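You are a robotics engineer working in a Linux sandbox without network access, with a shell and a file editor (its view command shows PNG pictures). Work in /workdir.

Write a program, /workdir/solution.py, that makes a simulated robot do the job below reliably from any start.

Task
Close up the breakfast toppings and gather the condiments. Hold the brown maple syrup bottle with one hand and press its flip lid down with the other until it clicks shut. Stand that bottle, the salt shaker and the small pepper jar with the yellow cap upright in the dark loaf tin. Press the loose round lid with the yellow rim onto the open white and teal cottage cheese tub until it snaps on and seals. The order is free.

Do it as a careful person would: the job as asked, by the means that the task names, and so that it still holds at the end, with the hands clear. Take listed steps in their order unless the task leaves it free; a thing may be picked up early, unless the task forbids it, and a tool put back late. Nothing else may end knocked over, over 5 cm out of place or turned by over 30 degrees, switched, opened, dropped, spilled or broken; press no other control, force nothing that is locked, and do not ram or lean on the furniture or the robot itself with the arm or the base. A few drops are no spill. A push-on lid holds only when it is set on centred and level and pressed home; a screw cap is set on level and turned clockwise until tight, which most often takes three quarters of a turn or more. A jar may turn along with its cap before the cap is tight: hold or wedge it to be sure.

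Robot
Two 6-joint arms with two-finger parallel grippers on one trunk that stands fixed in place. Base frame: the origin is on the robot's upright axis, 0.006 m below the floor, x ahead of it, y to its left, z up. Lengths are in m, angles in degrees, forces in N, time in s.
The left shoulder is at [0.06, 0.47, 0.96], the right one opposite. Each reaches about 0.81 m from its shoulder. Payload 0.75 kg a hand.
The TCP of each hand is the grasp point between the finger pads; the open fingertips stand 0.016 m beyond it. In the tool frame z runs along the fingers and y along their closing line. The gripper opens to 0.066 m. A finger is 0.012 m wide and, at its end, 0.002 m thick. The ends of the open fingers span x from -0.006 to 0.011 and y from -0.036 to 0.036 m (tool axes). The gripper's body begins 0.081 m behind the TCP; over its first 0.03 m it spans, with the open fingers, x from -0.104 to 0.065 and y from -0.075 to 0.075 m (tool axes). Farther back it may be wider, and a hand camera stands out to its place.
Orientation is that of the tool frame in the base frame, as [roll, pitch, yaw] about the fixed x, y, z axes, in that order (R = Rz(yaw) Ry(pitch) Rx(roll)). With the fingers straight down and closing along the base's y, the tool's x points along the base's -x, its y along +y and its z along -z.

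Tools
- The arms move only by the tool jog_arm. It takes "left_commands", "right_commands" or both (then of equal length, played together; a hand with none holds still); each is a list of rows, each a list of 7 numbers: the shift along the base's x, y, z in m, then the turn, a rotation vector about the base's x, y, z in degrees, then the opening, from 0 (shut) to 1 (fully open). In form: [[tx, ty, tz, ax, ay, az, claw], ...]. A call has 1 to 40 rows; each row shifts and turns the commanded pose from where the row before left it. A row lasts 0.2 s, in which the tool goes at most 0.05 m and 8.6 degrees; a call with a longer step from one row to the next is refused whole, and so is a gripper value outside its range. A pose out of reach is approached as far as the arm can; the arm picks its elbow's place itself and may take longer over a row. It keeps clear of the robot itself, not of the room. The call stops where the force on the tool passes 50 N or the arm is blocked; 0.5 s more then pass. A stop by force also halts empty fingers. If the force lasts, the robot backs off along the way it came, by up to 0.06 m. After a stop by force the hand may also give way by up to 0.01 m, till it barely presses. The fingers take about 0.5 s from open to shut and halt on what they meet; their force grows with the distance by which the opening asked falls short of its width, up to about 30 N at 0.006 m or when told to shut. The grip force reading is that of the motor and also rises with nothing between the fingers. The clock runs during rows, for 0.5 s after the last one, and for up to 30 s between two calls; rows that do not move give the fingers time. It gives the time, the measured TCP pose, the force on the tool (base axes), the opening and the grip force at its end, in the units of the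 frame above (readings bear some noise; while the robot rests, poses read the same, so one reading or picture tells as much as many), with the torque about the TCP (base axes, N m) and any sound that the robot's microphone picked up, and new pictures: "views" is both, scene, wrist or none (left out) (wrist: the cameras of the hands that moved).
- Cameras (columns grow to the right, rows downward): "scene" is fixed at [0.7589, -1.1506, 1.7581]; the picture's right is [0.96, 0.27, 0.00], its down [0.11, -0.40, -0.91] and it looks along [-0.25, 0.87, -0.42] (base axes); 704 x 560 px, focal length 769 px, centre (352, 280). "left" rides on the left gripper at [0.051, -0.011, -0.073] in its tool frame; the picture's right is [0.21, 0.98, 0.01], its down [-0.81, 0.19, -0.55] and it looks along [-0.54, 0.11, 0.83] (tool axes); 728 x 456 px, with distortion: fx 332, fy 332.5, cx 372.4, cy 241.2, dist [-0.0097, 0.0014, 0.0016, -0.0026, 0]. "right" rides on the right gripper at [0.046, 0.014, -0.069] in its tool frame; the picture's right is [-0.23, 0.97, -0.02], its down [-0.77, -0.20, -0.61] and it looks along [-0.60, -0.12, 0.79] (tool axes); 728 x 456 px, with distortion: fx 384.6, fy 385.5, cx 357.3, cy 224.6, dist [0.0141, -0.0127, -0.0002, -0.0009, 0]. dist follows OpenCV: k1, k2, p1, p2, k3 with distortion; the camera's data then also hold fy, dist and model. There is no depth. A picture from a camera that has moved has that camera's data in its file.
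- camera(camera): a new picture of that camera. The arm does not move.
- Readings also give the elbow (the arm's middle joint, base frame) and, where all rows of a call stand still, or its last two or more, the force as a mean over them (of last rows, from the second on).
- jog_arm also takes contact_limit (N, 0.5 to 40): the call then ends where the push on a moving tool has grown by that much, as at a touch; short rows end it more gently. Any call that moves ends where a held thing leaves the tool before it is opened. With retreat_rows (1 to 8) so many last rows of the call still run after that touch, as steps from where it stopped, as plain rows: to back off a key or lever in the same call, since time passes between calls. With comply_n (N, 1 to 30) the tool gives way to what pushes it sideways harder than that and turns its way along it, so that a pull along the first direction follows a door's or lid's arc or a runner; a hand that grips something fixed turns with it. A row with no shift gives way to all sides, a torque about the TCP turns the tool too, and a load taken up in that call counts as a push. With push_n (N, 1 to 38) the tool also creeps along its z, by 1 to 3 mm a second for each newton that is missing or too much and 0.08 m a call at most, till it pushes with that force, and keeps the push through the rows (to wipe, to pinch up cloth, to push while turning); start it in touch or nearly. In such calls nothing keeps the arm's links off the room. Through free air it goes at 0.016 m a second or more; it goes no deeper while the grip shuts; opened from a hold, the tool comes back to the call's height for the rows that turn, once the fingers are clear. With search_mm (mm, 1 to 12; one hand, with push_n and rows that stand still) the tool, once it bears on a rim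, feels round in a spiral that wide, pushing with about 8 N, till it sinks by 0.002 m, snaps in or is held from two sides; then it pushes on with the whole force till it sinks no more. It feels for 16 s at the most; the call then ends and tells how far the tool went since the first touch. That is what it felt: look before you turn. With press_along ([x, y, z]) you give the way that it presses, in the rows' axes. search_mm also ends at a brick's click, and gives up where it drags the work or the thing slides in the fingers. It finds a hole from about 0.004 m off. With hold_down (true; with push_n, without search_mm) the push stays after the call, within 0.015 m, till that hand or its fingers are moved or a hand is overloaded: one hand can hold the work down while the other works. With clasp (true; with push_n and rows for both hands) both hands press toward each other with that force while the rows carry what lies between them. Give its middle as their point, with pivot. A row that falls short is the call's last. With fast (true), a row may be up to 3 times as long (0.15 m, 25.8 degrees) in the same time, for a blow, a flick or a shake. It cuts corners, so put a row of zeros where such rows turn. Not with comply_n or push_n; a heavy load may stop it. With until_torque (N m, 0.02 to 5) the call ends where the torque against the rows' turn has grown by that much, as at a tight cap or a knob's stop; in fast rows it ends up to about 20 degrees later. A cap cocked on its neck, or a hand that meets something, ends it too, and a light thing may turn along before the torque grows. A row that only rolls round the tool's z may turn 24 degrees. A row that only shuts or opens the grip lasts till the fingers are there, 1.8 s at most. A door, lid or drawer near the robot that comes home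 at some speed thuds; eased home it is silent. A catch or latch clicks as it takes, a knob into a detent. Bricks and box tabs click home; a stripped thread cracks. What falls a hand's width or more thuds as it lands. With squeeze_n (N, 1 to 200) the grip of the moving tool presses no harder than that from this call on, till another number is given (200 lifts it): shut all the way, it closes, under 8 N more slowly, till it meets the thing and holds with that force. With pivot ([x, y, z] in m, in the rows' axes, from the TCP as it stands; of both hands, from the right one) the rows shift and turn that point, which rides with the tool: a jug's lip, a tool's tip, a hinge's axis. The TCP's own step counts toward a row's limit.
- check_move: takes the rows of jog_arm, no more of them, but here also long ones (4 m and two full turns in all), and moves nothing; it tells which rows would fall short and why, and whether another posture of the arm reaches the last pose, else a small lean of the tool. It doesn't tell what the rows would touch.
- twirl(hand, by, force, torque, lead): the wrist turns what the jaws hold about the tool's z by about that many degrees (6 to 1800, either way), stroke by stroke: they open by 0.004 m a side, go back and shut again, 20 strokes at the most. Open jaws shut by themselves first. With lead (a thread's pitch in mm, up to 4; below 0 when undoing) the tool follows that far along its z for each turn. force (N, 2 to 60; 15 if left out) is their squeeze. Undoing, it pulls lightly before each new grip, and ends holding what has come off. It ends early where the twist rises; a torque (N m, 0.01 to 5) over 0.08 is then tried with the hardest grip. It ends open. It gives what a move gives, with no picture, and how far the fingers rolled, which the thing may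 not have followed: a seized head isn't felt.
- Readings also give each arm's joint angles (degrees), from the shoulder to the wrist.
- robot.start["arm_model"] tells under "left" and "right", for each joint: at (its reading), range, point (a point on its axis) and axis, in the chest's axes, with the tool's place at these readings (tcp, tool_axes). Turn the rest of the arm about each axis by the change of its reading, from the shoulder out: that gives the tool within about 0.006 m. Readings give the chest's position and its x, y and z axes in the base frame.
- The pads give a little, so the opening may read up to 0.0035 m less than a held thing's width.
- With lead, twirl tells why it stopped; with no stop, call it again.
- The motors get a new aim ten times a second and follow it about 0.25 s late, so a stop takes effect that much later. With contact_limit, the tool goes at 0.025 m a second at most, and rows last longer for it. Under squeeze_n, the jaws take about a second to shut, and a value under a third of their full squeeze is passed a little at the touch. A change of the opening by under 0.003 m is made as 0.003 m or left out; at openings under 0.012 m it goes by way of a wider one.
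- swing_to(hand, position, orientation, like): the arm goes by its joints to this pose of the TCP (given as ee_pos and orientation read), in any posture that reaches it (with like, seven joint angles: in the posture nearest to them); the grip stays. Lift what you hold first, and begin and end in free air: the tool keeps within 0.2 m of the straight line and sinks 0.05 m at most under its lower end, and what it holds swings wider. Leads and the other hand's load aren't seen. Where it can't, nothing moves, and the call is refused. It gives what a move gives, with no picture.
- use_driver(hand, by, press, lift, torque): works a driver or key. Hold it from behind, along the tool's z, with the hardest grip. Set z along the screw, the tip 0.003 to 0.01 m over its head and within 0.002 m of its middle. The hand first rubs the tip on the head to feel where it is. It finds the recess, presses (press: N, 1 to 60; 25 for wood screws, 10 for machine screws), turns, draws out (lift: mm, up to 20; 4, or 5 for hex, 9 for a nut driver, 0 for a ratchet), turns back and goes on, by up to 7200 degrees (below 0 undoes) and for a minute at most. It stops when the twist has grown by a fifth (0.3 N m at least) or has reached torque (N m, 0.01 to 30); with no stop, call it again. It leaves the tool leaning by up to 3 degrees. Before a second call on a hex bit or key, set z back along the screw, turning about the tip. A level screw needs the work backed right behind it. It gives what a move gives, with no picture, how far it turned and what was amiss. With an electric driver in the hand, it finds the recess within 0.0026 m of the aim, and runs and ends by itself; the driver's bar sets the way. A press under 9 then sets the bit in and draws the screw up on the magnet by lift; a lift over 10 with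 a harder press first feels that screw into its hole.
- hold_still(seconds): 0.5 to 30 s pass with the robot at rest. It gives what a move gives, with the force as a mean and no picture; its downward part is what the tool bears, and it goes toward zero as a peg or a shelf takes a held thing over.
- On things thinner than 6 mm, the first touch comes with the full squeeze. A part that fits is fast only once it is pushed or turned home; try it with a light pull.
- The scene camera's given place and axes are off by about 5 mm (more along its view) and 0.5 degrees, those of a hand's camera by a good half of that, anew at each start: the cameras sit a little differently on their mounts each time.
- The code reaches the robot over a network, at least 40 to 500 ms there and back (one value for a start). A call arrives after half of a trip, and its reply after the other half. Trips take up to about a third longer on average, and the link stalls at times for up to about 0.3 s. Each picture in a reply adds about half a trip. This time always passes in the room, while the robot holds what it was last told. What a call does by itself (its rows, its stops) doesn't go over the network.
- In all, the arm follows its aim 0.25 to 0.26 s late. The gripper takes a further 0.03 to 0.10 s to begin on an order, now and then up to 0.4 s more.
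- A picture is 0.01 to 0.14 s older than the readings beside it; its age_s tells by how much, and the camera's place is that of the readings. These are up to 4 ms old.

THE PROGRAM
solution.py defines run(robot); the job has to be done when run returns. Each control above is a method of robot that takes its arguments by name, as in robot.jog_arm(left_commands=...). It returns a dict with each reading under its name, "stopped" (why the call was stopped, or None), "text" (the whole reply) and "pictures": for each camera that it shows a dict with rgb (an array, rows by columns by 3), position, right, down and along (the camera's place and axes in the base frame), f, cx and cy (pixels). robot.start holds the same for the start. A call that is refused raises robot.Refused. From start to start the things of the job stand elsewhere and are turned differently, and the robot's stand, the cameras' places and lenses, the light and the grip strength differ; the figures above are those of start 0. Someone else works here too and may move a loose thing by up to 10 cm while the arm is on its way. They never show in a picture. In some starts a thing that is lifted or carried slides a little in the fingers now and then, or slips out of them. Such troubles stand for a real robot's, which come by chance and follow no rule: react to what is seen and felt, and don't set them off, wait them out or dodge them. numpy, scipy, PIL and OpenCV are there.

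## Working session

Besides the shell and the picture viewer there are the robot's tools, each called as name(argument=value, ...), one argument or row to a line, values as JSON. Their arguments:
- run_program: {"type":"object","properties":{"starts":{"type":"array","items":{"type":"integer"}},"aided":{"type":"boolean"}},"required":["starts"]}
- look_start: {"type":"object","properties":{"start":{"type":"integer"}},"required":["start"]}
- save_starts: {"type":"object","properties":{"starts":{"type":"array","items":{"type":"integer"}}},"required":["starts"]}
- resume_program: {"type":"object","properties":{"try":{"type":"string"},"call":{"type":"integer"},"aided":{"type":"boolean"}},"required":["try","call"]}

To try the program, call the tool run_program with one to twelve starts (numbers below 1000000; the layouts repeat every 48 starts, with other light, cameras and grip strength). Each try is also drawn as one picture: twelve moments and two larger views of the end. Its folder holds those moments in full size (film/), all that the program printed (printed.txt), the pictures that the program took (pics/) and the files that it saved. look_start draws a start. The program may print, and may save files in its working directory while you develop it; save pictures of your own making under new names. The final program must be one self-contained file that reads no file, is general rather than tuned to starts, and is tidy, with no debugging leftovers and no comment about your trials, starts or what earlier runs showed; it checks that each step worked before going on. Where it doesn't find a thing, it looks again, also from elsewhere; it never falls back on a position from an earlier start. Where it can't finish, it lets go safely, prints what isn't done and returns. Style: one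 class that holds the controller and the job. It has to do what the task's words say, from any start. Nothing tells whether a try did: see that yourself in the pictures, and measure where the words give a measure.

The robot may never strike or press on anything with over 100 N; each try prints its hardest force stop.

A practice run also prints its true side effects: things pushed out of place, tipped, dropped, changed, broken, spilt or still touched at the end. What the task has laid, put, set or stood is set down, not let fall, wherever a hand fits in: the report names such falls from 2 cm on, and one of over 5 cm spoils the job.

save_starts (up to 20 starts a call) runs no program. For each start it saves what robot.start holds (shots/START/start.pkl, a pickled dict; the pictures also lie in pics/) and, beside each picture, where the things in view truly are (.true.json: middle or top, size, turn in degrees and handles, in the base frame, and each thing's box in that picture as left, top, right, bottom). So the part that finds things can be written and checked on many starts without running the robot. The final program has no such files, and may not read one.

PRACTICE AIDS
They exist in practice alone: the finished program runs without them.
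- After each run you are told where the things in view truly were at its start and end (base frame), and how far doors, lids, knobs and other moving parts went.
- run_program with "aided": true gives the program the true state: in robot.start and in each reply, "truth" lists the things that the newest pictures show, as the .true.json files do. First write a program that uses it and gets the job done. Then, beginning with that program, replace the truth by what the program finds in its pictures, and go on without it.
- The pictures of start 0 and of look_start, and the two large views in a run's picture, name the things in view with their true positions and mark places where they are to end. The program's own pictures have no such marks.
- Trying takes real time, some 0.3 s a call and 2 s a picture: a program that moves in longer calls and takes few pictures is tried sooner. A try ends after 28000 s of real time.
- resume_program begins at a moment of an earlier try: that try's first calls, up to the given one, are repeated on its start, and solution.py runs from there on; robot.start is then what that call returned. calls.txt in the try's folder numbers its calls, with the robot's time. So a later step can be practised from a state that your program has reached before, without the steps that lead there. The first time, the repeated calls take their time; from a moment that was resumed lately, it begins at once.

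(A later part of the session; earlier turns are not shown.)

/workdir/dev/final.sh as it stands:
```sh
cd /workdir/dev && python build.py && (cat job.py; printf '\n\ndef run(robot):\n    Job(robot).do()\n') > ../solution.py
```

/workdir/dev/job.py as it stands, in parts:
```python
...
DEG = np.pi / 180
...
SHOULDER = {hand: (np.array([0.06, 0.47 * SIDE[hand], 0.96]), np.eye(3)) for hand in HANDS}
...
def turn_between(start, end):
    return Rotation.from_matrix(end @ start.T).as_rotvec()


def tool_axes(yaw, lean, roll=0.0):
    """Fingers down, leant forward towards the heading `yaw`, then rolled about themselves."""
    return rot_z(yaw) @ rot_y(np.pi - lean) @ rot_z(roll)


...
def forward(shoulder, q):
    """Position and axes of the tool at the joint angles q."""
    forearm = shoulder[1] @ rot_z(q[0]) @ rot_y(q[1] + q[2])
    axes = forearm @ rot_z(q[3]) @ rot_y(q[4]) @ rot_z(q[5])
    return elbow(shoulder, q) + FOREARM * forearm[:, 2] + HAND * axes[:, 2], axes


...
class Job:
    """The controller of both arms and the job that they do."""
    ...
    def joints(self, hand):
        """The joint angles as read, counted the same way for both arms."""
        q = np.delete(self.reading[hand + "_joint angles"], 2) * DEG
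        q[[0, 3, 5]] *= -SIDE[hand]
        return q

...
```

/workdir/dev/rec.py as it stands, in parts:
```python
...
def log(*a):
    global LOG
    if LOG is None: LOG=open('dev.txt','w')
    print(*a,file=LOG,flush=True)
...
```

```bash
cd /workdir/dev; cat parts/80_lid.py parts/90_job.py
```

```text
#CONSTANTS

# The lid is too wide for the fingers. It is slid over the counter's edge by OVERHANG and pinched there,
# with the lower finger BITE deep under it.
OVERHANG, BITE = 0.024, 0.018
#FUNCTIONS

def sliding_steps(lid, goal, lean, roll):
    """Steps that set the open fingertips down behind the lid and shove it to a goal."""
    back = unit(lid.position - goal)
    axes = tool_axes(bearing(back), lean, roll)
    behind = np.sqrt((lid.size[0] * SIZES["lid"][0])**2 - (OPENING / 2)**2) + 0.005 + 0.0015 * np.cos(roll) + 0.005 * np.tan(abs(lean))
    start, end = lid.position + (behind + 0.012) * back, goal + behind * back
    return [(tip - FINGERTIP * axes[:, 2], axes, OPENING)
            for tip in (start + 0.07 * UP, start + 0.02 * UP, *np.linspace(start, end, 4) + 0.002 * UP)]


def lower_tip_step(tip, axes, opening):
    """The tool's position, axes and opening that put the lower fingertip at a point."""
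    return tip - FINGERTIP * axes[:, 2] + opening / 2 * np.sign(axes[2, 1]) * axes[:, 1], axes, opening


def tilt_step(lid, far_edge, yaw, lean, roll, tilt, slack):
    """The step that has the lid's near edge between the fingers while it is tilted about its far edge."""
    radius, _, height = lid.size[0] * np.array(SIZES["lid"])
    axes, slant = tool_axes(yaw, lean * DEG, roll), (90 - lean - tilt) * DEG
    edge = far_edge + 2 * radius * (np.sin(tilt * DEG) * UP - np.cos(tilt * DEG) * heading(yaw))
    return lower_tip_step(edge + BITE * axes[:, 2], axes, min((height + BITE * np.sin(slant)) / np.cos(slant) + slack, OPENING))


def pinch_steps(lid, yaw, lean, roll):
    """Steps that reach under the lid's overhanging edge, tilt it up and pinch it."""
    far_edge = lid.position + lid.size[0] * SIZES["lid"][0] * heading(yaw)
    position, axes, opening = tilt_step(lid, far_edge - 0.005 * heading(yaw), yaw, lean, roll, 0, 0.012)
    steps = [(position - back * axes[:, 2], axes, opening) for back in (0.06, 0.03, 0)]
    return steps + [tilt_step(lid, far_edge, yaw, min(lean + tilt / 2, 45), roll, tilt, -0.002)
                    for tilt in (0, 10, 20, 30, 40, 45)]


def laying_steps(lid, tub, yaw, roll):
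    """Steps that hook the lid over the tub's far rim, lower it and draw the finger out from under it."""
    radius, ahead, top = lid.size[0] * SIZES["lid"][0], heading(yaw), tub_top(tub)
    far_edge = top + (radius + 0.004) * ahead - 0.005 * UP
    steps = [tilt_step(lid, far_edge + shift, yaw, 70, roll, tilt, slack) for shift, tilt, slack in (
        (0.04 * UP, 30, 0), (0, 30, 0), (-0.003 * ahead, 24, 0.002), (-0.003 * ahead, 16, 0.004), (-0.002 * ahead, 10, 0.008))]
    return steps + [lower_tip_step(top + (inset - radius) * ahead + rise * UP, tool_axes(yaw, lean * DEG, roll), 0.09 - lean / 1000)
                    for lean, inset, rise in ((64, 0.012, 0.005), (60, 0.003, 0.004), (52, -0.002, 0.003),
                                              (42, -0.006, 0.002), (38, -0.02, 0.002))]

#BODY

    # ---------------------------------------------------------------- the tub's lid

    def steps_cost(self, hand, steps, touch, scale=0.008):
        path = self.trace(hand, (step[:2] for step in steps))
        if path is None:
            return np.inf
        return strain(path).max() + self.crowding(hand, path, [step[2] for step in steps], touch=touch, scale=scale).max()

    def take_steps(self, hand, steps, tolerance=None):
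        for position, axes, self.opening[hand] in steps:
            self.line(hand, position, axes, 0.008, tolerance)

    def cheapest(self, options, touch):
        """The best of some options, each made of a cost of its own, a hand and its steps."""
        best = (np.inf, None, None)
        for cost, hand, steps in sorted(options, key=first):
            if cost < best[0]:
                best = min(best, (cost + self.steps_cost(hand, steps, touch), hand, steps), key=first)
        return best

    def touch_lid(self, spots, way):
        """Lead the shut fingertips to the lid and on by some way. A spot is a cost, a point and a side."""
        lid, options = self.things["lid"], []
        for (cost, point, side), hand, lean, turn, roll in product(spots, HANDS, range(0, 61, 10), (-30, 0, 30), (-90, 0, 90)):
            axes = tool_axes(bearing(point - SHOULDER[hand][0]) + turn * DEG, lean * DEG, roll * DEG)
            contact, balls = point + 0.04 * side - FINGERTIP * axes[:, 2], self.hand_balls(hand, 0)
            for _ in range(4):
                contact = contact - (distance_to(lid, contact + balls[:, :3] @ axes.T) - balls[:, 3]).min() * side
            stops = contact + np.array([0.012 * side + 0.04 * UP, 0.012 * side, -way * side])
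            cost += (lean / 35)**2 + abs(turn) / 200 + abs(roll) / 600 + (axes[:2, 2] @ side[:2] / 0.35)**4
            options.append((cost, hand, [(stop, axes, 0.0) for stop in stops]))
        _, hand, steps = self.cheapest(options, ["lid", "tub"])
        steps = self.hover("lid", hand, steps)
        self.set_fingers(hand, 0)
        self.take_steps(hand, steps[:1], 0.002)
        self.take_steps(hand, steps[1:], None if side[2] else 0.003)
        return hand

    def hover(self, name, hand, steps):
        """Go to the first of some steps on a thing, and give the others as they fit it from there."""
        require(hand, f"the {name} is out of reach")
        thing = self.things[name]
        self.park(OTHER[hand])
        self.opening[hand] = 0 if self.load[hand] else OPENING
        self.go(hand, self.trace(hand, [steps[0][:2]])[0])
        shift = self.confirm(name, hand).position - thing.position
        return [(position + shift, axes, opening) for position, axes, opening in steps[1:]]

    def plan_slide(self, lid, goal):
        return self.cheapest([((lean / 45)**2, hand, sliding_steps(lid, goal, lean * DEG, roll))
                              for hand, lean, roll in product(HANDS, range(-40, 41, 10), (0, np.pi))], ["counter", "lid"])

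    def plan_laying(self, lid, hand, roll):
        options = []
        for yaw in np.arange(-120, 121, 10) * DEG:
            steps = laying_steps(lid, self.things["tub"], yaw, roll)
            options.append((self.steps_cost(hand, steps, ["tub"]), steps))
        return min(options, key=first)

    def plan_pinch(self):
        """Where at the edge, by which hand and how the lid is best pinched."""
        lid, tub = self.things.pop("lid"), self.things["tub"]
        overhang = self.edge + lid.size[0] * SIZES["lid"][0] - lid.position @ self.inward
        spots = [(0, lid)] if OVERHANG - 0.005 < overhang < OVERHANG + 0.012 else []
        for aside in np.arange(-0.21, 0.22, 0.03):
            slide = (overhang - OVERHANG) * self.inward + aside * np.cross(UP, self.inward)
            way = [changed(lid, position=lid.position + part * slide) for part in np.linspace(0.15, 1, 8)]
            cost = max(squeeze(min(distance_to(other, skin(stop)).min() for other in self.things.values()))
                       + 3 * (on_map(self.clutter_gaps[0.04], skin(stop)) < 0).any() for stop in way)
            if cost < 6:
                spots.append((2 + 6 * abs(aside) + cost + self.plan_slide(lid, way[-1].position)[0], way[-1]))
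        best = (np.inf, None, None, None)
        for hand, roll in product(HANDS, (-90 * DEG, 90 * DEG)):
            laying = self.plan_laying(lid, hand, -roll if lid.upturned else roll)[0]
            for (cost, spot), turn, lean in product(spots, (0, -15, 15), (45, 38, 31, 25)):
                cost += laying + abs(turn) / 30 + ((45 - lean) / 12)**2
                if cost < best[0]:
                    stance = (bearing(self.inward) + turn * DEG, lean, roll)
                    cost += self.steps_cost(hand, pinch_steps(spot, *stance), ["counter"])
                    best = min(best, (cost, hand, spot, stance), key=first)
        self.things["lid"] = lid
        return best

    def slide_lid(self, goal):
        """Shove the lid over the counter with both fingertips."""
        lid = self.things["lid"]
        _, hand, steps = self.plan_slide(lid, goal)
        steps = self.hover("lid", hand, steps)
        self.take_steps(hand, steps[:1], 0.003)
        self.take_steps(hand, steps[1:2])
        self.push(hand, 1, rest=6)
        back = unit(lid.position - goal)
        self.push(hand, 1, steps[-1][0] + 0.004 * back)
        self.push(hand, 1, steps[-1][0] + 0.002 * back)
        self.line(hand, self.pose(hand)[0] + 0.05 * UP + 0.012 * back)
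        self.things["lid"] = changed(lid, position=goal)
        self.locate("lid", hand)

    def lay_lid(self):
        """Slide the lid to the edge, or pinch it there and lay it on the tub."""
        cost, hand, spot, stance = self.plan_pinch()
        require(cost < 20, "there is no room to pinch the lid")
        if spot is not self.things["lid"]:
            self.slide_lid(spot.position)
            return
        steps = self.hover("lid", hand, pinch_steps(spot, *stance))
        self.take_steps(hand, steps[:2], 0.0015)
        self.take_steps(hand, steps[2:])
        require(self.set_fingers(hand, 0) > 0.002, "the fingers missed the lid")
        lid = self.things.pop("lid")
        radius, upper = lid.size[0] * SIZES["lid"][0], np.sign(self.pose(hand)[1][2, 1]) * (-1 if lid.upturned else 1)
        self.load[hand] = changed(lid, axes=rotation([-upper * 80 * DEG, 0, 0]), position=np.array([0, -0.012 * upper, radius - 0.006]))
        self.put_back = partial(self.lower_lid, hand, -stance[2] if lid.upturned else stance[2])
        self.line(hand, self.pose(hand)[0] + 0.03 * UP)
        self.put_back()

    def lower_lid(self, hand, roll):
        """Carry the pinched lid to the tub and let it down on the rim."""
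        lid = self.load[hand]
        steps = self.hover("tub", hand, self.plan_laying(lid, hand, roll)[1])
        self.take_steps(hand, [(*steps[0][:2], 0.0)], 0.0015)
        self.load[hand], self.heard = None, ""
        self.things["lid"] = changed(lid, position=tub_top(self.things["tub"]) - 0.004 * UP, axes=np.eye(3), upturned=False)
        self.take_steps(hand, steps[1:], 0.002)

    def inspect_lid(self):
        """Measure how the lid lies on the tub."""
        lid = self.things["lid"]
        views = self.look_at(lid.position, 0.2, 3)
        lid = self.search_near(lid, views, 0.03)
        lid = self.refine(lid, [view for view in views if view.camera in HANDS], [0.003] * 3, (0.08, 0.08, 0), np.geomspace(0.004, 0.0007, 16))
        require(lid.fit > 0.7 * lid.usual, "the lid is not on the tub")
        self.things["lid"] = lid
        return lid

    def seal_tub(self):
        """Nudge the lid until it has dropped over the rim, press it home, and see that it is level."""
        lid, tub = self.inspect_lid(), self.things["tub"]
        if tilt(lid) > 2.5 * DEG:
            radius, low_side = lid.size[0] * SIZES["lid"][0], bearing(lid.axes[:, 2])
            spots = []
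            for swing in np.arange(-75, 76, 25) * DEG:
                side = heading(low_side + swing)
                spots.append((2 * swing**2, lid.position + radius * side - (radius * side @ lid.axes[:, 2] + 0.002) * UP, side))
            hand = self.touch_lid(spots, np.clip((lid.position - tub.position) @ heading(low_side), 0.003, 0.008) + 0.002)
            position = self.pose(hand)[0]
            position += 0.012 * heading(bearing(position - lid.position))
            self.line(hand, position)
            self.line(hand, position + 0.04 * UP)
        elif "snap" in self.heard:
            self.placed.add("lid")
        else:
            require(self.press(self.touch_lid([(0, middle(lid), UP)], 0.003)), "the lid did not snap on")
#CONSTANTS

TASKS = {"salt": "stand the salt shaker in the tin", "jar": "stand the pepper jar in the tin",
         "bottle": "shut the syrup bottle and stand it in the tin", "lid": "seal the tub with its lid"}
#INIT
        self.placed = set()
#BODY

    # ---------------------------------------------------------------- the job

    def take_stock(self):
        """Calibrate the arms and find the counter and all things, looking again where that is needed."""
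        self.views = [self.make_view(*item) for item in self.robot.start["pictures"].items()]
        self.raise_hands()
        self.survey(0)
        if abs(bearing(self.inward)) > 15 * DEG:
            self.survey(bearing(self.inward))
        self.find_things()
        for turn in (20, -20):
            if min(map(fit_of, self.things.values())) < 0.3:
                self.survey(0.5 * bearing(self.inward) + turn * DEG)
                self.find_things()
        for name, thing in self.things.items():
            require(thing.fit > 0.25, f"the {name} is not to be seen")
        self.map_obstacles()
        for hand in HANDS:
            if sum(a.camera == b.camera == hand for a, b, _, _ in self.ties) < 6:
                foot = np.r_[SHOULDER[hand][0][:2], self.counter]
                self.views += self.look_at(foot + (self.edge + 0.1 - foot @ self.inward) * self.inward, 0.3, 7, hand)
                self.calibrate_anew()
                self.things = {name: self.fit_resting(changed(thing, position=np.r_[thing.position[:2], self.counter]), self.views)
                               for name, thing in self.things.items()}

    def attempt(self, step, *arguments):
        """Take a step, and tell whether it went through."""
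        try:
            step(*arguments)
        except (RuntimeError, self.robot.Refused) as trouble:
            print("Trouble:", trouble)
            return False
        return True

    def let_go(self, hand):
        """Get a hand empty and clear after a step has gone wrong."""
        self.relax(hand)
        if self.load[hand] and self.put_back and self.set_fingers(hand, 0) > 0.002:
            self.attempt(self.put_back)
        if self.load[hand]:
            thing = carried(self.load[hand], self.pose(hand))
            drop = (skin(thing)[:, 2].min() - self.support(thing.name, middle(thing))) * UP
            if self.set_fingers(hand, 0) > 0.002:
                path = self.straight_path(hand, self.posture(hand), self.pose(hand)[0] - drop, step=0.005)
                self.follow({hand: path or []}, contact_limit=30)
            self.things[thing.name] = changed(thing, axes=rotation(righting(thing.axes)) @ thing.axes,
                                              position=np.r_[middle(thing)[:2], self.support(thing.name, middle(thing))])
            self.load[hand] = None
        near = self.crowding(hand, [self.posture(hand)], self.opening[hand])[0] > 1
        if (near or self.opening[hand] == 0) and self.reading[hand + "_width"] > 0.002:
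            self.release(hand, 0.05)
        elif near:
            position, axes = self.pose(hand)
            self.line(hand, position - 0.05 * axes[:, 2], step=0.01)

    def next_step(self, name):
        """What brings a thing nearer to where the job wants it; None when it is there."""
        thing = self.things[name]
        if name == "lid":
            return None if name in self.placed else self.seal_tub if thing.position[2] > self.counter + 0.07 else self.lay_lid
        if tilt(thing) > 0.2:
            return partial(self.stand_up, name)
        if thing.flap:
            return self.shut_bottle
        return None if name in self.placed and self.in_tin(thing) else partial(self.carry, name, self.slots(name))

    def work_on(self, name):
        troubles = 0
        for _ in range(24):
            step = partial(self.locate, max(self.doubts)) if self.doubts else self.next_step(name)
            if step is None or troubles == 4:
                return
            if not self.attempt(step):
                troubles += 1
                self.doubts.add(name)
                for hand in sorted(HANDS, key=lambda hand: self.reading[hand + "_width"]):
                    self.attempt(self.let_go, hand)

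    def review(self):
        """Look into the tin once more, and doubt what does not stand there as it was put."""
        views = self.look_at(middle(self.things["tin"]), 0.28, 3)
        self.notice(views)
        for name in GRIPS:
            if name in self.placed and self.fit_resting(self.things[name], views).fit < 0.5 * self.things[name].usual:
                self.doubts.add(name)

    def do(self):
        undone = list(TASKS)
        if self.attempt(self.take_stock):
            for _ in range(3):
                for name in undone:
                    self.work_on(name)
                self.attempt(self.review)
                undone = [name for name in TASKS if name in self.doubts or self.next_step(name)]
                if not undone:
                    break
            for hand in HANDS:
                self.attempt(self.park, hand)
        print("Not done: " + "; ".join(TASKS[name] for name in undone) if undone else "All done.")
```

```bash
cd /workdir/dev; cat rec.py exp.py full.py st.py; cat resume.txt; cat build.py
```

```text
"dev harness: records every call, logs to a file, keeps state for resumes"
import os
os.environ['OMP_NUM_THREADS']=os.environ['OPENBLAS_NUM_THREADS']='1'
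import pickle,sys,time,traceback,numpy as np,cv2
from kin import named
cv2.setNumThreads(1)
np.set_printoptions(precision=4,suppress=True,linewidth=200,legacy='1.25')
LOG=None
def log(*a):
    global LOG
    if LOG is None: LOG=open('dev.txt','w')
    print(*a,file=LOG,flush=True)
class Rec:
    def __init__(s,robot):
        s._r=robot; s.start=robot.start; s.Refused=robot.Refused; s.L=[]; s.keep(robot.start); s.truth=named(robot.start.get('truth') or [])
    def keep(s,r):
        s.L.append({**r,'pictures':{c:{k:v for k,v in p.items() if k!='rgb'} for c,p in (r.get('pictures') or {}).items()}})
    def __getattr__(s,n):
        f=getattr(s._r,n)
        def g(**kw):
            r=f(**kw); s.keep({**r,'call':(n,kw)}); new=named(r.get('truth') or [])
            hs=[h for h in('left','right') if h+'_commands' in kw or kw.get('hand')==h]
            x=[l for l in r['text'].split('\n') if not l.startswith(('left_','right_','chest','time','head pan','taken')) and 'joints allow' not in l]
            who=[f.name for f in traceback.extract_stack()[-8:-1] if f.name not in('run','<module>','follow','move','g','w')]
            if n!='camera': log(f'  #{len(s.L)-1}',r.get('time_s'),'/'.join(who[-3:]),*[f"{h[0]}{len(kw.get(h+'_commands',[]))} {r[h+'_ee_pos']} F{r[h+'_contact_force']} w{r[h+'_width']} {r[h+'_grasp_force']}" for h in hs],r['stopped'] or '',x or '')
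            for k,t in new.items():
                o=s.truth.get(k)
                if o and 'centre' in t and k!='jarlid' and (abs(t['now']-o['now'])>2 if 'now' in t else np.abs(np.subtract(t['centre'],o['centre'])).max()>.0015 or abs(t.get('tilt',0)-o.get('tilt',0))>1):
                    log('      TRUE',k,t['centre'],'by',(np.subtract(t['centre'],o['centre'])*1e3).round(),'tilt',t.get('tilt'),'yaw',t.get('yaw'),t.get('now',''))
            s.truth.update(new)
            return r
        return g
    def save(s): pickle.dump(s.L,open('log.pkl','wb'))
def dump(j,name=None):
    n=len(j.robot.L)-1
    d={k:v for k,v in vars(j).items() if k not in('robot','views','ties','reading') and not callable(v)}; pickle.dump(d,open(f'{name or "s%d"%n}.pkl','wb')); log('STATE at call',n,'cpu',round(time.process_time()))
def restore(j,path):
    vars(j).update(pickle.load(open(path,'rb')))
    for t in [*j.things.values(),*j.load.values()]:
        if t: vars(t).setdefault('upturned',False)
from rec import *
from job import *
K={'tub':'dairy tub','lid':'tublid','bottle':'maple flavor bottle','jar':'spice jar','salt':'salt shaker','tin':'loaf tin'}
def sg(g): return f'{g.hand[0]} h{g.height} l{g.lean/DEG:.0f} r{g.roll/DEG:.0f} c{getattr(g,"cost",0):.1f} q{(g.path[1]/DEG).round()}'
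def st(t): return f'{t.name} {t.position} yaw{bearing(t.axes[:,0])/DEG:.0f} tilt{np.arccos(min(1,t.axes[2,2]))/DEG:.1f} fit{t.fit:.2f}/{getattr(t,"usual",0):.2f} s{t.sight:.1f}'
N=[]
class Quit(BaseException): pass
class X(Job):
    def plan_carry(s,n,goals):
        r=super().plan_carry(n,goals); log('PLAN',n,round(r[0],1),sg(r[1]),'->',sg(r[2]),r[2].thing.position); return r
    def confirm(s,n,h):
        p=s.things[n].position; r=super().confirm(n,h); log('CONFIRM',st(r),'shift',((r.position-p)*1e3).round(1)); return r
    def notice(s,v):
        r=super().notice(v)
        for n in s.doubts if r else (): log('NOTICED',st(s.things[n]))
        return r
    def locate(s,n,*a):
        p=s.things[n].position; r=super().locate(n,*a); log('LOCATED',st(s.things[n]),'shift',((s.things[n].position-p)*1e3).round(1)); return r
    def take_stock(s):
        super().take_stock(); log('counter',s.counter,'edge',s.edge,s.inward,{h:sum(a.camera==b.camera==h for a,b,_,_ in s.ties) for h in HANDS})
        for n,t in s.things.items(): log('FOUND',st(t),t.size,((t.position-s.robot.truth[K[n]]['centre'])[:2]*1e3).round() if K[n] in s.robot.truth else '',round(t.flap/DEG))
    def plan_pinch(s):
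        r=super().plan_pinch(); log('PINCHPLAN',round(r[0],1),r[1],r[2] and r[2].position,r[3] and np.array(r[3])/[DEG,1,DEG]); return r
    def inspect_lid(s):
        r=super().inspect_lid(); log('INSPECT',st(s.things['lid']),st(s.things['tub']),'rel',((s.things['lid'].position-s.things['tub'].position)*1e3).round(1)); return r
    def check_load(s,h):
        a=s.load[h]; super().check_load(h); b=s.load[h]; t=s.robot.truth[K[a.name]]; c=carried(b,s.pose(h))
        log('LOAD',a.name,'same' if a is b else f'SLID {((b.position-a.position)*1e3).round(1)} {(turn_between(a.axes,b.axes)/DEG).round(1)} fit {b.fit:.2f}','vs true',((c.position+c.axes[:,2]*c.size[2]*SIZES[c.name][2]/2-t['centre'])*1e3).round(1),round(tilt(c)/DEG),t.get('tilt'))
    def plan_righting(s,t):
        r=super().plan_righting(t); log('RIGHTING',round(r[0],1),sg(r[1]),r[2][-1].position); return r
    def attempt(s,step,*a):
        f=getattr(step,'func',step).__name__
        if f not in('let_go','park','take_stock','set_down','lower_lid'): dump(s)
        log('STEP',f,[x for x in getattr(step,'args',a) if isinstance(x,str)])
        def w():
            try: step(*a)
            except Exception as e:
                log('TROUBLE',repr(e)); N.append(1)
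                if len(N)>3 or 'no room' in str(e): raise Quit
                raise
        return super().attempt(w)
def begin(robot):
    r=Rec(robot)
    if robot.start['time_s']<1: return r,X(r),False
    j=X.__new__(X); j.robot=r; j.reading=robot.start; j.views=[]; j.ties=[]
    p=open('/workdir/dev/resume.txt').read().strip(); restore(j,p); r.L=r.L*(1+int(p.split('/s')[-1][:-4])); return r,j,True
def go_on(robot):
    r,j,resumed=begin(robot)
    if resumed:
        j.take_stock=lambda:None
        for k,v in dict(heard='',doubts=set(),put_back=None,placed={n for n in GRIPS if n in j.things and j.in_tin(j.things[n])}).items(): vars(j).setdefault(k,v)
    try: j.do()
    except Quit: print('gave up (dev)')
    finally: dump(j); r.save()
import sys
sys.path.insert(0,'/workdir/dev')
from exp import go_on as run
"offline: load a dumped state"
from exp import *
from mont import mont
from ov import overlay
import rec,glob
rec.LOG=sys.stdout
def load(run,call=None):
    d=glob.glob(f'/workdir/runs/{run}')[0]
    call=call or max(int(p.split('/s')[-1][:-4]) for p in glob.glob(d+'/s*.pkl'))
    j=X.__new__(X); restore(j,f'{d}/s{call}.pkl'); L=pickle.load(open(d+'/log.pkl','rb')); j.reading=L[call]; j.L=L
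    T={}
    for r in L[:call+1]: T.update(named(r.get('truth') or []))
    j.robot=SimpleNamespace(truth=T); return j
def views_at(j,run,call):
    d=glob.glob(f'/workdir/runs/{run}')[0]; out=[]; keep=j.reading
    for c,p in j.L[call]['pictures'].items():
        files=sorted(glob.glob(f'{d}/pics/*_{c}.png'),key=lambda f:int(f.split('/')[-1].split('_')[0]))
        later=sum(c in r['pictures'] for r in j.L[call+1:]); j.reading=j.L[call]
        out.append(j.make_view(c,{**p,'rgb':cv2.imread(files[-1-later])[:,:,::-1]}))
    j.reading=keep; return out
import re
def states(run): return sorted(int(p.split('/s')[-1][:-4]) for p in glob.glob(f'/workdir/runs/{run}/s[0-9]*.pkl'))
def surveyed(run):
    "state after take_stock with its views; truth as at the start"
    c=states(run)[0]; j=load(run,c); j.views=[v for k in range(c+1) for v in views_at(j,run,k)]; T={}
    for r in j.L[::-1]: T.update(named(r.get('truth') or []))
    j.T=T; return j
/workdir/runs/037_start4/s165.pkl
import glob,re
P=sorted(glob.glob('/workdir/dev/parts/*.py'))
head=open(P[0]).read(); sec={'CONSTANTS':'','FUNCTIONS':'','INIT':'','BODY':''}
for p in P[1:]:
    cur='BODY'
    for l in open(p):
        m=re.match(r'#(CONSTANTS|FUNCTIONS|INIT|BODY)\s*$',l)
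        if m: cur=m.group(1)
        else: sec[cur]+=l
for k in ['CONSTANTS','FUNCTIONS','INIT']: head=head.replace('#'+k+'\n',sec[k])
src=head+sec['BODY']
src=re.sub(r'(?<!@cache)\n+(?=def |class |@cache)','\n\n\n',src)
open('/workdir/dev/job.py','w').write(src)
```

```bash
cd /workdir/runs; ls | tail -20; grep -n "PINCHPLAN\|TROUBLE" 039_start26/dev.txt | head; awk '/PINCHPLAN/{c++} c==2' 039_start26/dev.txt | head -20 | cut -c1-420
```

```text
028_start6
029_start33
030_start6
031_start6
032_start6
033_start33
034_start33
035_start33
036_start102
037_start1
037_start102
037_start2
037_start4
037_start5
037_start7
038_start2
039_start13
039_start14
039_start26
039_start32
211:PINCHPLAN 11.5 right [ 0.2733 -0.1126  0.7865] [-20.5  25.  -90. ]
232:PINCHPLAN 10.2 right [ 0.2712 -0.1128  0.7865] [-20.5  25.  -90. ]
237:TROUBLE RuntimeError('a move fell short: out of reach')
253:PINCHPLAN 9.9 right [ 0.2715 -0.1128  0.7865] [-20.5  25.  -90. ]
258:TROUBLE RuntimeError('a move fell short: out of reach')
274:PINCHPLAN 10.1 right [ 0.2713 -0.1129  0.7865] [-20.5  25.  -90. ]
279:TROUBLE RuntimeError('a move fell short: out of reach')
295:PINCHPLAN 10.1 right [ 0.2713 -0.1129  0.7865] [-20.5  25.  -90. ]
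300:TROUBLE RuntimeError('a move fell short: out of reach')
PINCHPLAN 10.2 right [ 0.2712 -0.1128  0.7865] [-20.5  25.  -90. ]
  #149 369.3 lay_lid/hover/go r28 [0.2311, -0.1049, 0.8533] F[-0.8, 2.8, 6.0] w0.0656 0.0  
  #150 370.1 confirm/confirm/take_pictures r1 [0.2311, -0.1049, 0.8532] F[-0.1, 3.0, 5.7] w0.0656 0.0  
CONFIRM lid [ 0.2718 -0.1127  0.7865] yaw0 tilt0.0 fit0.79/0.81 s3.0 shift [0.7 0.1 0. ]
  #151 372.0 lay_lid/take_steps/line r6 [0.2419, -0.1096, 0.8333] F[0.6, 3.8, 8.5] w0.0653 0.1  ["right hand out of reach, approached as far as the arm can: row 4 (row 4: the arm would meet the robot's body; short by 0.004 m and 0.0 degrees)"]
TROUBLE RuntimeError('a move fell short: out of reach')
STEP let_go ['right']
  #152 372.8 attempt/let_go/relax r1 [0.2423, -0.1107, 0.8334] F[-1.1, -4.6, 1.5] w0.0655 0.0  
  #153 373.9 let_go/release/set_fingers r3 [0.2423, -0.1107, 0.8334] F[-0.5, -2.0, 0.9] w0.0655 0.1  
  #154 375.7 let_go/release/line r6 [0.222, -0.105, 0.874] F[1.2, -1.2, -8.9] w0.0656 0.0  
STEP let_go ['left']
  #155 376.5 attempt/let_go/relax l1 [0.2714, 0.4617, 1.2398] F[-1.9, 1.7, -12.2] w0.066 0.1  
STATE at call 155 cpu 77
STEP locate ['lid']
  #156 379.5 locate/look_at/go r12 [0.2309, -0.1829, 0.9333] F[6.9, 11.2, 0.0] w0.0656 0.1  
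  #157 380.3 locate/look_at/take_pictures r1 [0.2309, -0.1829, 0.9333] F[6.4, 11.8, -1.1] w0.0656 0.1  
  #158 384.9 locate/look_at/go r19 [0.2149, -0.0798, 0.9302] F[-3.2, -12.4, -1.7] w0.0656 0.2  
  #159 385.7 locate/look_at/take_pictures r1 [0.2149, -0.0798, 0.9302] F[-4.3, -12.6, -1.0] w0.0656 0.0  
LOCATED lid [ 0.2715 -0.1128  0.7865] yaw0 tilt0.0 fit0.78/0.81 s3.0 shift [-0.3 -0.1  0. ]
STATE at call 159 cpu 78
```

```bash
cd /workdir/dev; sh final.sh; wc -l ../solution.py; cat gap.py | head -40; cat plat.py | head -30
```

```text
1717 ../solution.py
from vis import *
from common import load
from mont import mont
ims=[]
for s in range(48):
    st,tr=load(s); c=Cam(st['pictures']['scene'])
    z=named(tr)['dairy tub']['foot_top_z'][0]
    if z>.86: continue
    im=np.ascontiguousarray(c.top(z,.16,.45,-.55,.2,.0016)[::-1,::-1])
    for x,col in((.18,(255,0,0)),(.22,(0,255,0)),(.26,(0,128,255))):
        im[int((.45-x)/.0016),::4]=col
    cv2.putText(im,f'{s} {z}',(5,20),0,.7,(255,0,255),2)
    ims.append(im)
mont(ims,4)
from vis import *
from common import load
from mont import mont
ims=[]
for s in [5,14,26,32,37,9]:
    st,tr=load(s); c=Cam(st['pictures']['scene']); im=cv2.convertScaleAbs(c.rgb,alpha=1.8)
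    z=named(tr)['dairy tub']['foot_top_z'][0]
    def ln(a,b,col):
        P=c.proj(np.linspace(a,b,40)); 
        for p in P: cv2.circle(im,tuple(int(round(x)) for x in p),1,col,-1)
    ln([.18,-.6,.833],[.18,.6,.833],(255,0,0)); ln([.18,-.6,.833],[-.2,-.6,.833],(255,0,0));ln([.18,.6,.833],[-.2,.6,.833],(255,0,0))
    ln([.25,-.8,z],[.25,.8,z],(0,0,255))
    ims.append(im)
mont(ims,3,scale=.9)
```

run_program(
  starts=[52,53],
)

```text
start 52: the program ran to its end; ended at 568 s after 210 calls; force stops 0; side effects: none; picture: runs/040_start52/film.png
truly, at the start (base frame, m): maple flavor bottle middle [0.407, 0.043, 1.005], turned 30.0 degrees; maple flavor bottle flip lid middle [0.391, 0.07, 1.112], turned to 110.7 degrees (shut 0.0, open 150.0); spice jar middle [0.357, 0.117, 0.97], turned -13.0 degrees; salt shaker middle [0.419, -0.112, 0.963], turned -108.0 degrees; dairy tub middle [0.61, -0.107, 0.975], turned 84.0 degrees; rolling pin middle [0.347, 0.548, 0.947], turned -56.0 degrees; lid middle [0.438, -0.28, 0.922], turned -92.0 degrees; flour ramekin middle [0.537, -0.681, 0.942], turned -44.0 degrees; biscuit ring middle [0.66, 0.437, 0.957], turned -2.0 degrees; loaf tin middle [0.587, 0.233, 0.954], turned -1.0 degrees; cereal bowl middle [0.653, -0.319, 0.955], turned -57.0 degrees
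truly, at the end (base frame, m): maple flavor bottle middle [0.526, 0.232, 1.009], turned 60.0 degrees; maple flavor bottle flip lid middle [0.527, 0.232, 1.102], turned to -0.0 degrees (shut 0.0, open 150.0); spice jar middle [0.584, 0.23, 0.974], turned 9.0 degrees; salt shaker middle [0.659, 0.23, 0.967], turned -64.0 degrees; dairy tub middle [0.609, -0.106, 0.975], turned 85.0 degrees; rolling pin middle [0.347, 0.548, 0.947], turned -56.0 degrees; lid middle [0.584, 0.23, 1.021], turned 9.0 degrees
truly, parts that move: maple flavor bottle flip lid turns from 0 (shut) to 150 (open) degrees: 110.7 at the start, -0 to 110.7 on the way, -0 at the end; island middle drawer slides from 0 (shut) to 423 (open) mm: 0 at the start, 0 to 0 on the way, 0 at the end
All done.

start 53: the program ran to its end; ended at 551 s after 212 calls; force stops 0; side effects: none; picture: runs/040_start53/film.png
truly, at the start (base frame, m): maple flavor bottle middle [0.312, 0.079, 0.912], turned 171.0 degrees; maple flavor bottle flip lid middle [0.307, 0.045, 1.003], turned to 139.9 degrees (shut 0.0, open 150.0); loaf tin top [0.568, 0.179, 0.836], turned 94.0 degrees; spice jar middle [0.319, 0.307, 0.88], turned 70.0 degrees; salt shaker middle [0.336, -0.002, 0.878], turned 131.0 degrees; dairy tub middle [0.507, -0.124, 0.885], turned 15.0 degrees; lid middle [0.319, 0.307, 0.923], turned 70.0 degrees; lid middle [0.32, -0.161, 0.837], turned -98.0 degrees; loaf tin middle [0.568, 0.179, 0.866], turned 94.0 degrees; cereal bowl middle [0.572, -0.246, 0.867], turned -52.0 degrees
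truly, at the end (base frame, m): maple flavor bottle middle [0.557, 0.245, 0.916], turned -165.0 degrees; maple flavor bottle flip lid middle [0.557, 0.246, 1.0], turned to -0.0 degrees (shut 0.0, open 150.0); loaf tin top [0.568, 0.179, 0.836], turned 94.0 degrees; spice jar middle [0.568, 0.186, 0.884], turned -56.0 degrees; salt shaker middle [0.573, 0.126, 0.882], turned 125.0 degrees; dairy tub middle [0.497, -0.123, 0.885], turned 12.0 degrees; flour ramekin middle [0.345, -0.442, 0.854], turned -138.0 degrees; rolling pin middle [0.367, 0.583, 0.857], turned -98.0 degrees
truly, parts that move: maple flavor bottle flip lid turns from 0 (shut) to 150 (open) degrees: 139.9 at the start, -0 to 139.9 on the way, -0 at the end; island middle drawer slides from 0 (shut) to 384 (open) mm: 0 at the start, 0 to 0 on the way, 0 at the end
All done.
```

View /workdir/runs/040_start53/film.png

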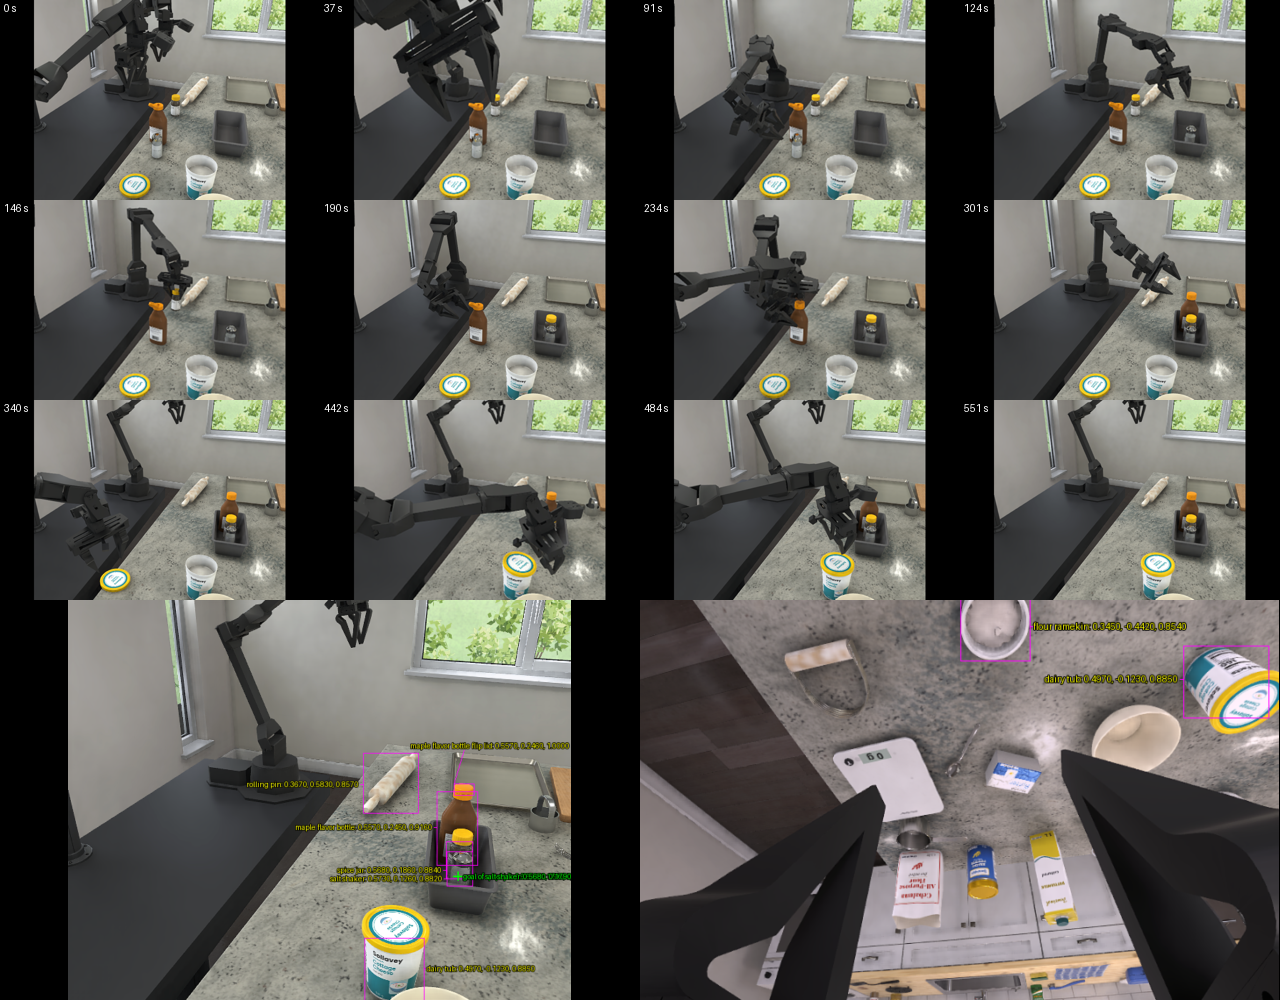

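```bash
cd /workdir/dev; cat > probe.py <<'EOF'
from rec import *
from job import *
def go(robot):
    j=Job(robot); out=[]
    p0,a0=forward(SHOULDER['right'],j.joints('right'))
    for x,yaw,lean,roll in [(.1,60,0,0),(.1,60,30,0),(.1,60,60,0),(.17,0,0,-90),(.19,0,0,-90),(.20,0,0,-90),(.21,0,0,-90),(.22,0,0,-90),(.24,0,0,-90),(.26,0,0,-90),(.29,0,0,-90),
       (.22,0,25,-90),(.24,0,25,-90),(.26,0,25,-90),(.28,0,25,-90),(.22,0,45,-90),(.24,0,45,-90),(.26,0,45,-90),(.28,0,45,-90),(.19,0,0,0),(.21,0,0,0),(.23,0,0,0),(.25,0,0,0),
       (.19,90,45,-90),(.21,90,45,-90),(.23,90,45,-90),(.19,90,45,90),(.21,90,45,90),(.23,90,45,90)]:
      for op in (0,1):
        a=tool_axes(yaw*DEG,lean*DEG,roll*DEG); p=np.array([x,-.1,.92])
        rows=[[*(p-p0)*[1,1,0],*(turn_between(a0,a)/DEG),op],[0,0,(p-p0)[2],0,0,0,op]]+[[0,0,-.01,0,0,0,op]]*18
        r=robot.check_move(right_commands=[[float(v) for v in w] for w in rows])
        log(x,yaw,lean,roll,op,r['text'][:330].replace('\n',' '))
EOF
cat > ../solution.py <<'EOF'
import sys
sys.path.insert(0,'/workdir/dev')
from probe import go as run
EOF
```

```text
(no output)
```

run_program(
  starts=[13],
  aided=true,
)

```text
start 13: the program ran to its end; ended at 9 s after 58 calls; force stops 0; side effects: none; picture: runs/041_start13/film.png
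truly, at the start (base frame, m): maple flavor bottle middle [0.294, 0.184, 0.869], turned 65.0 degrees; maple flavor bottle flip lid middle [0.263, 0.198, 0.956], turned to 142.1 degrees (shut 0.0, open 150.0); loaf tin top [0.487, 0.174, 0.796], turned -37.0 degrees; spice jar middle [0.393, 0.363, 0.838], turned 119.0 degrees; salt shaker middle [0.243, -0.048, 0.834], turned -157.0 degrees; dairy tub middle [0.42, -0.169, 0.843], turned 94.0 degrees; lid middle [0.393, 0.363, 0.879], turned 119.0 degrees; lid middle [0.305, -0.136, 0.796], turned -59.0 degrees; loaf tin middle [0.487, 0.174, 0.824], turned -37.0 degrees; biscuit ring middle [0.635, 0.519, 0.828], turned -69.0 degrees; cereal bowl middle [0.583, -0.201, 0.821], turned -68.0 degrees; rolling pin middle [0.297, 0.669, 0.818], turned -59.0 degrees
truly, at the end (base frame, m): maple flavor bottle middle [0.294, 0.184, 0.869], turned 65.0 degrees; maple flavor bottle flip lid middle [0.263, 0.198, 0.956], turned to 142.1 degrees (shut 0.0, open 150.0); loaf tin top [0.487, 0.174, 0.796], turned -37.0 degrees; spice jar middle [0.393, 0.363, 0.838], turned 119.0 degrees; salt shaker middle [0.243, -0.048, 0.834], turned -157.0 degrees; dairy tub middle [0.42, -0.169, 0.843], turned 94.0 degrees; lid middle [0.393, 0.363, 0.879], turned 119.0 degrees; lid middle [0.305, -0.136, 0.796], turned -59.0 degrees; loaf tin middle [0.487, 0.174, 0.824], turned -37.0 degrees; biscuit ring middle [0.635, 0.519, 0.828], turned -69.0 degrees; cereal bowl middle [0.583, -0.201, 0.821], turned -68.0 degrees; rolling pin middle [0.297, 0.669, 0.818], turned -59.0 degrees
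truly, parts that move: maple flavor bottle flip lid turns from 0 (shut) to 150 (open) degrees: 142.1 at the start, 142.1 to 142.1 on the way, 142.1 at the end
```

```bash
cd /workdir/runs/041_start13; head -2 dev.txt; sed -E 's/^([^ ]+ [^ ]+ [^ ]+ [^ ]+ [^ ]+) .*\((row [0-9]+: [^)]*)\).*/\1 \2/' dev.txt | sed "s/the arm would meet the robot's body/BODY/" | cut -c1-110
```

```text
0.1 60 0 0 0 right hand would fall short: row 10, 11, 12, 13, 14, 15, 16, 17, 18, 19, 20 (row 10: the arm would meet the robot's body; short by 0.004 m and 0.0 degrees; no clear posture reaches the last pose from here)
0.1 60 0 0 1 right hand would fall short: row 10, 11, 12, 13, 14, 15, 16, 17, 18, 19, 20 (row 10: the arm would meet the robot's body; short by 0.004 m and 0.0 degrees; no clear posture reaches the last pose from here)
0.1 60 0 0 0 row 10: BODY; short by 0.004 m and 0.0 degrees; no clear posture reaches the last pose from here
0.1 60 0 0 1 row 10: BODY; short by 0.004 m and 0.0 degrees; no clear posture reaches the last pose from here
0.1 60 30 0 0 row 10: BODY; short by 0.007 m and 0.0 degrees; no clear posture reaches the last pose from here
0.1 60 30 0 1 row 10: BODY; short by 0.007 m and 0.0 degrees; no clear posture reaches the last pose from here
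0.1 60 60 0 0 row 10: BODY; short by 0.004 m and 0.0 degrees; no clear posture reaches the last pose from here
0.1 60 60 0 1 row 10: BODY; short by 0.004 m and 0.0 degrees; no clear posture reaches the last pose from here
0.17 0 0 -90 0 row 11: BODY; short by 0.012 m and 0.0 degrees; no clear posture reaches the last pose from her
0.17 0 0 -90 1 row 11: BODY; short by 0.012 m and 0.0 degrees; no clear posture reaches the last pose from her
0.19 0 0 -90 0 row 11: BODY; short by 0.012 m and 0.0 degrees; no clear posture reaches the last pose from her
0.19 0 0 -90 1 row 11: BODY; short by 0.012 m and 0.0 degrees; no clear posture reaches the last pose from her
0.2 0 0 -90 0 row 11: BODY; short by 0.012 m and 0.0 degrees; no clear posture reaches the last pose from here
0.2 0 0 -90 1 row 11: BODY; short by 0.012 m and 0.0 degrees; no clear posture reaches the last pose from here
0.21 0 0 -90 0 row 11: BODY; short by 0.012 m and 0.0 degrees; no clear posture reaches the last pose from her
0.21 0 0 -90 1 row 11: BODY; short by 0.012 m and 0.0 degrees; no clear posture reaches the last pose from her
0.22 0 0 -90 0 row 12: BODY; short by 0.004 m and 0.0 degrees; no clear posture reaches the last pose from her
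0.22 0 0 -90 1 row 12: BODY; short by 0.004 m and 0.0 degrees; no clear posture reaches the last pose from her
0.24 0 0 -90 0 row 20: BODY; short by 0.013 m and 0.0 degrees; no clear posture reaches the last pose from her
0.24 0 0 -90 1 row 20: BODY; short by 0.013 m and 0.0 degrees; no clear posture reaches the last pose from her
0.26 0 0 -90 0 every row is in reach
0.26 0 0 -90 1 every row is in reach
0.29 0 0 -90 0 every row is in reach
0.29 0 0 -90 1 every row is in reach
0.22 0 25 -90 0 row 11: BODY; short by 0.009 m and 0.0 degrees; no clear posture reaches the last pose from he
0.22 0 25 -90 1 row 11: BODY; short by 0.009 m and 0.0 degrees; no clear posture reaches the last pose from he
0.24 0 25 -90 0 row 13: BODY; short by 0.01 m and 0.0 degrees; no clear posture reaches the last pose from her
0.24 0 25 -90 1 row 13: BODY; short by 0.01 m and 0.0 degrees; no clear posture reaches the last pose from her
0.26 0 25 -90 0 row 16: BODY; short by 0.01 m and 0.0 degrees; no clear posture reaches the last pose from her
0.26 0 25 -90 1 row 16: BODY; short by 0.01 m and 0.0 degrees; no clear posture reaches the last pose from her
0.28 0 25 -90 0 row 17: BODY; short by 0.008 m and 0.0 degrees; no clear posture reaches the last pose from he
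0.28 0 25 -90 1 row 17: BODY; short by 0.008 m and 0.0 degrees; no clear posture reaches the last pose from he
0.22 0 45 -90 0 row 10: BODY; short by 0.01 m and 0.0 degrees; no clear posture reaches the last pose from her
0.22 0 45 -90 1 row 10: BODY; short by 0.01 m and 0.0 degrees; no clear posture reaches the last pose from her
0.24 0 45 -90 0 row 11: BODY; short by 0.011 m and 0.0 degrees; no clear posture reaches the last pose from he
0.24 0 45 -90 1 row 11: BODY; short by 0.011 m and 0.0 degrees; no clear posture reaches the last pose from he
0.26 0 45 -90 0 row 12: BODY; short by 0.006 m and 0.0 degrees; no clear posture reaches the last pose from he
0.26 0 45 -90 1 row 12: BODY; short by 0.006 m and 0.0 degrees; no clear posture reaches the last pose from he
0.28 0 45 -90 0 row 12: BODY; short by 0.005 m and 0.0 degrees; no clear posture reaches the last pose from he
0.28 0 45 -90 1 row 12: BODY; short by 0.005 m and 0.0 degrees; no clear posture reaches the last pose from he
0.19 0 0 0 0 row 13: BODY; short by 0.011 m and 0.0 degrees; no clear posture reaches the last pose from here;
0.19 0 0 0 1 row 13: BODY; short by 0.011 m and 0.0 degrees; no clear posture reaches the last pose from here;
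0.21 0 0 0 0 row 19: BODY; short by 0.007 m and 0.0 degrees; no clear posture reaches the last pose from here;
0.21 0 0 0 1 row 19: BODY; short by 0.007 m and 0.0 degrees; no clear posture reaches the last pose from here;
0.23 0 0 0 0 row 19: BODY; short by 0.007 m and 0.0 degrees; no clear posture reaches the last pose from here;
0.23 0 0 0 1 row 19: BODY; short by 0.007 m and 0.0 degrees; no clear posture reaches the last pose from here;
0.25 0 0 0 0 every row is in reach
0.25 0 0 0 1 every row is in reach
0.19 90 45 -90 0 row 4: joint 6 at its end (1 is at the shoulder
0.19 90 45 -90 1 row 4: joint 6 at its end (1 is at the shoulder
0.21 90 45 -90 0 row 3: joint 6 at its end (1 is at the shoulder
0.21 90 45 -90 1 row 3: joint 6 at its end (1 is at the shoulder
0.23 90 45 -90 0 row 3: joint 6 at its end (1 is at the shoulder
0.23 90 45 -90 1 row 3: joint 6 at its end (1 is at the shoulder
0.19 90 45 90 0 row 10: BODY; short by 0.013 m and 0.0 degrees; no clear posture reaches the last pose from he
0.19 90 45 90 1 row 10: BODY; short by 0.013 m and 0.0 degrees; no clear posture reaches the last pose from he
0.21 90 45 90 0 row 18: BODY; short by 0.011 m and 0.0 degrees; no clear posture reaches the last pose from he
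0.21 90 45 90 1 row 18: BODY; short by 0.011 m and 0.0 degrees; no clear posture reaches the last pose from he
0.23 90 45 90 0 row 18: BODY; short by 0.011 m and 0.0 degrees; no clear posture reaches the last pose from he
0.23 90 45 90 1 row 18: BODY; short by 0.011 m and 0.0 degrees; no clear posture reaches the last pose from he
```

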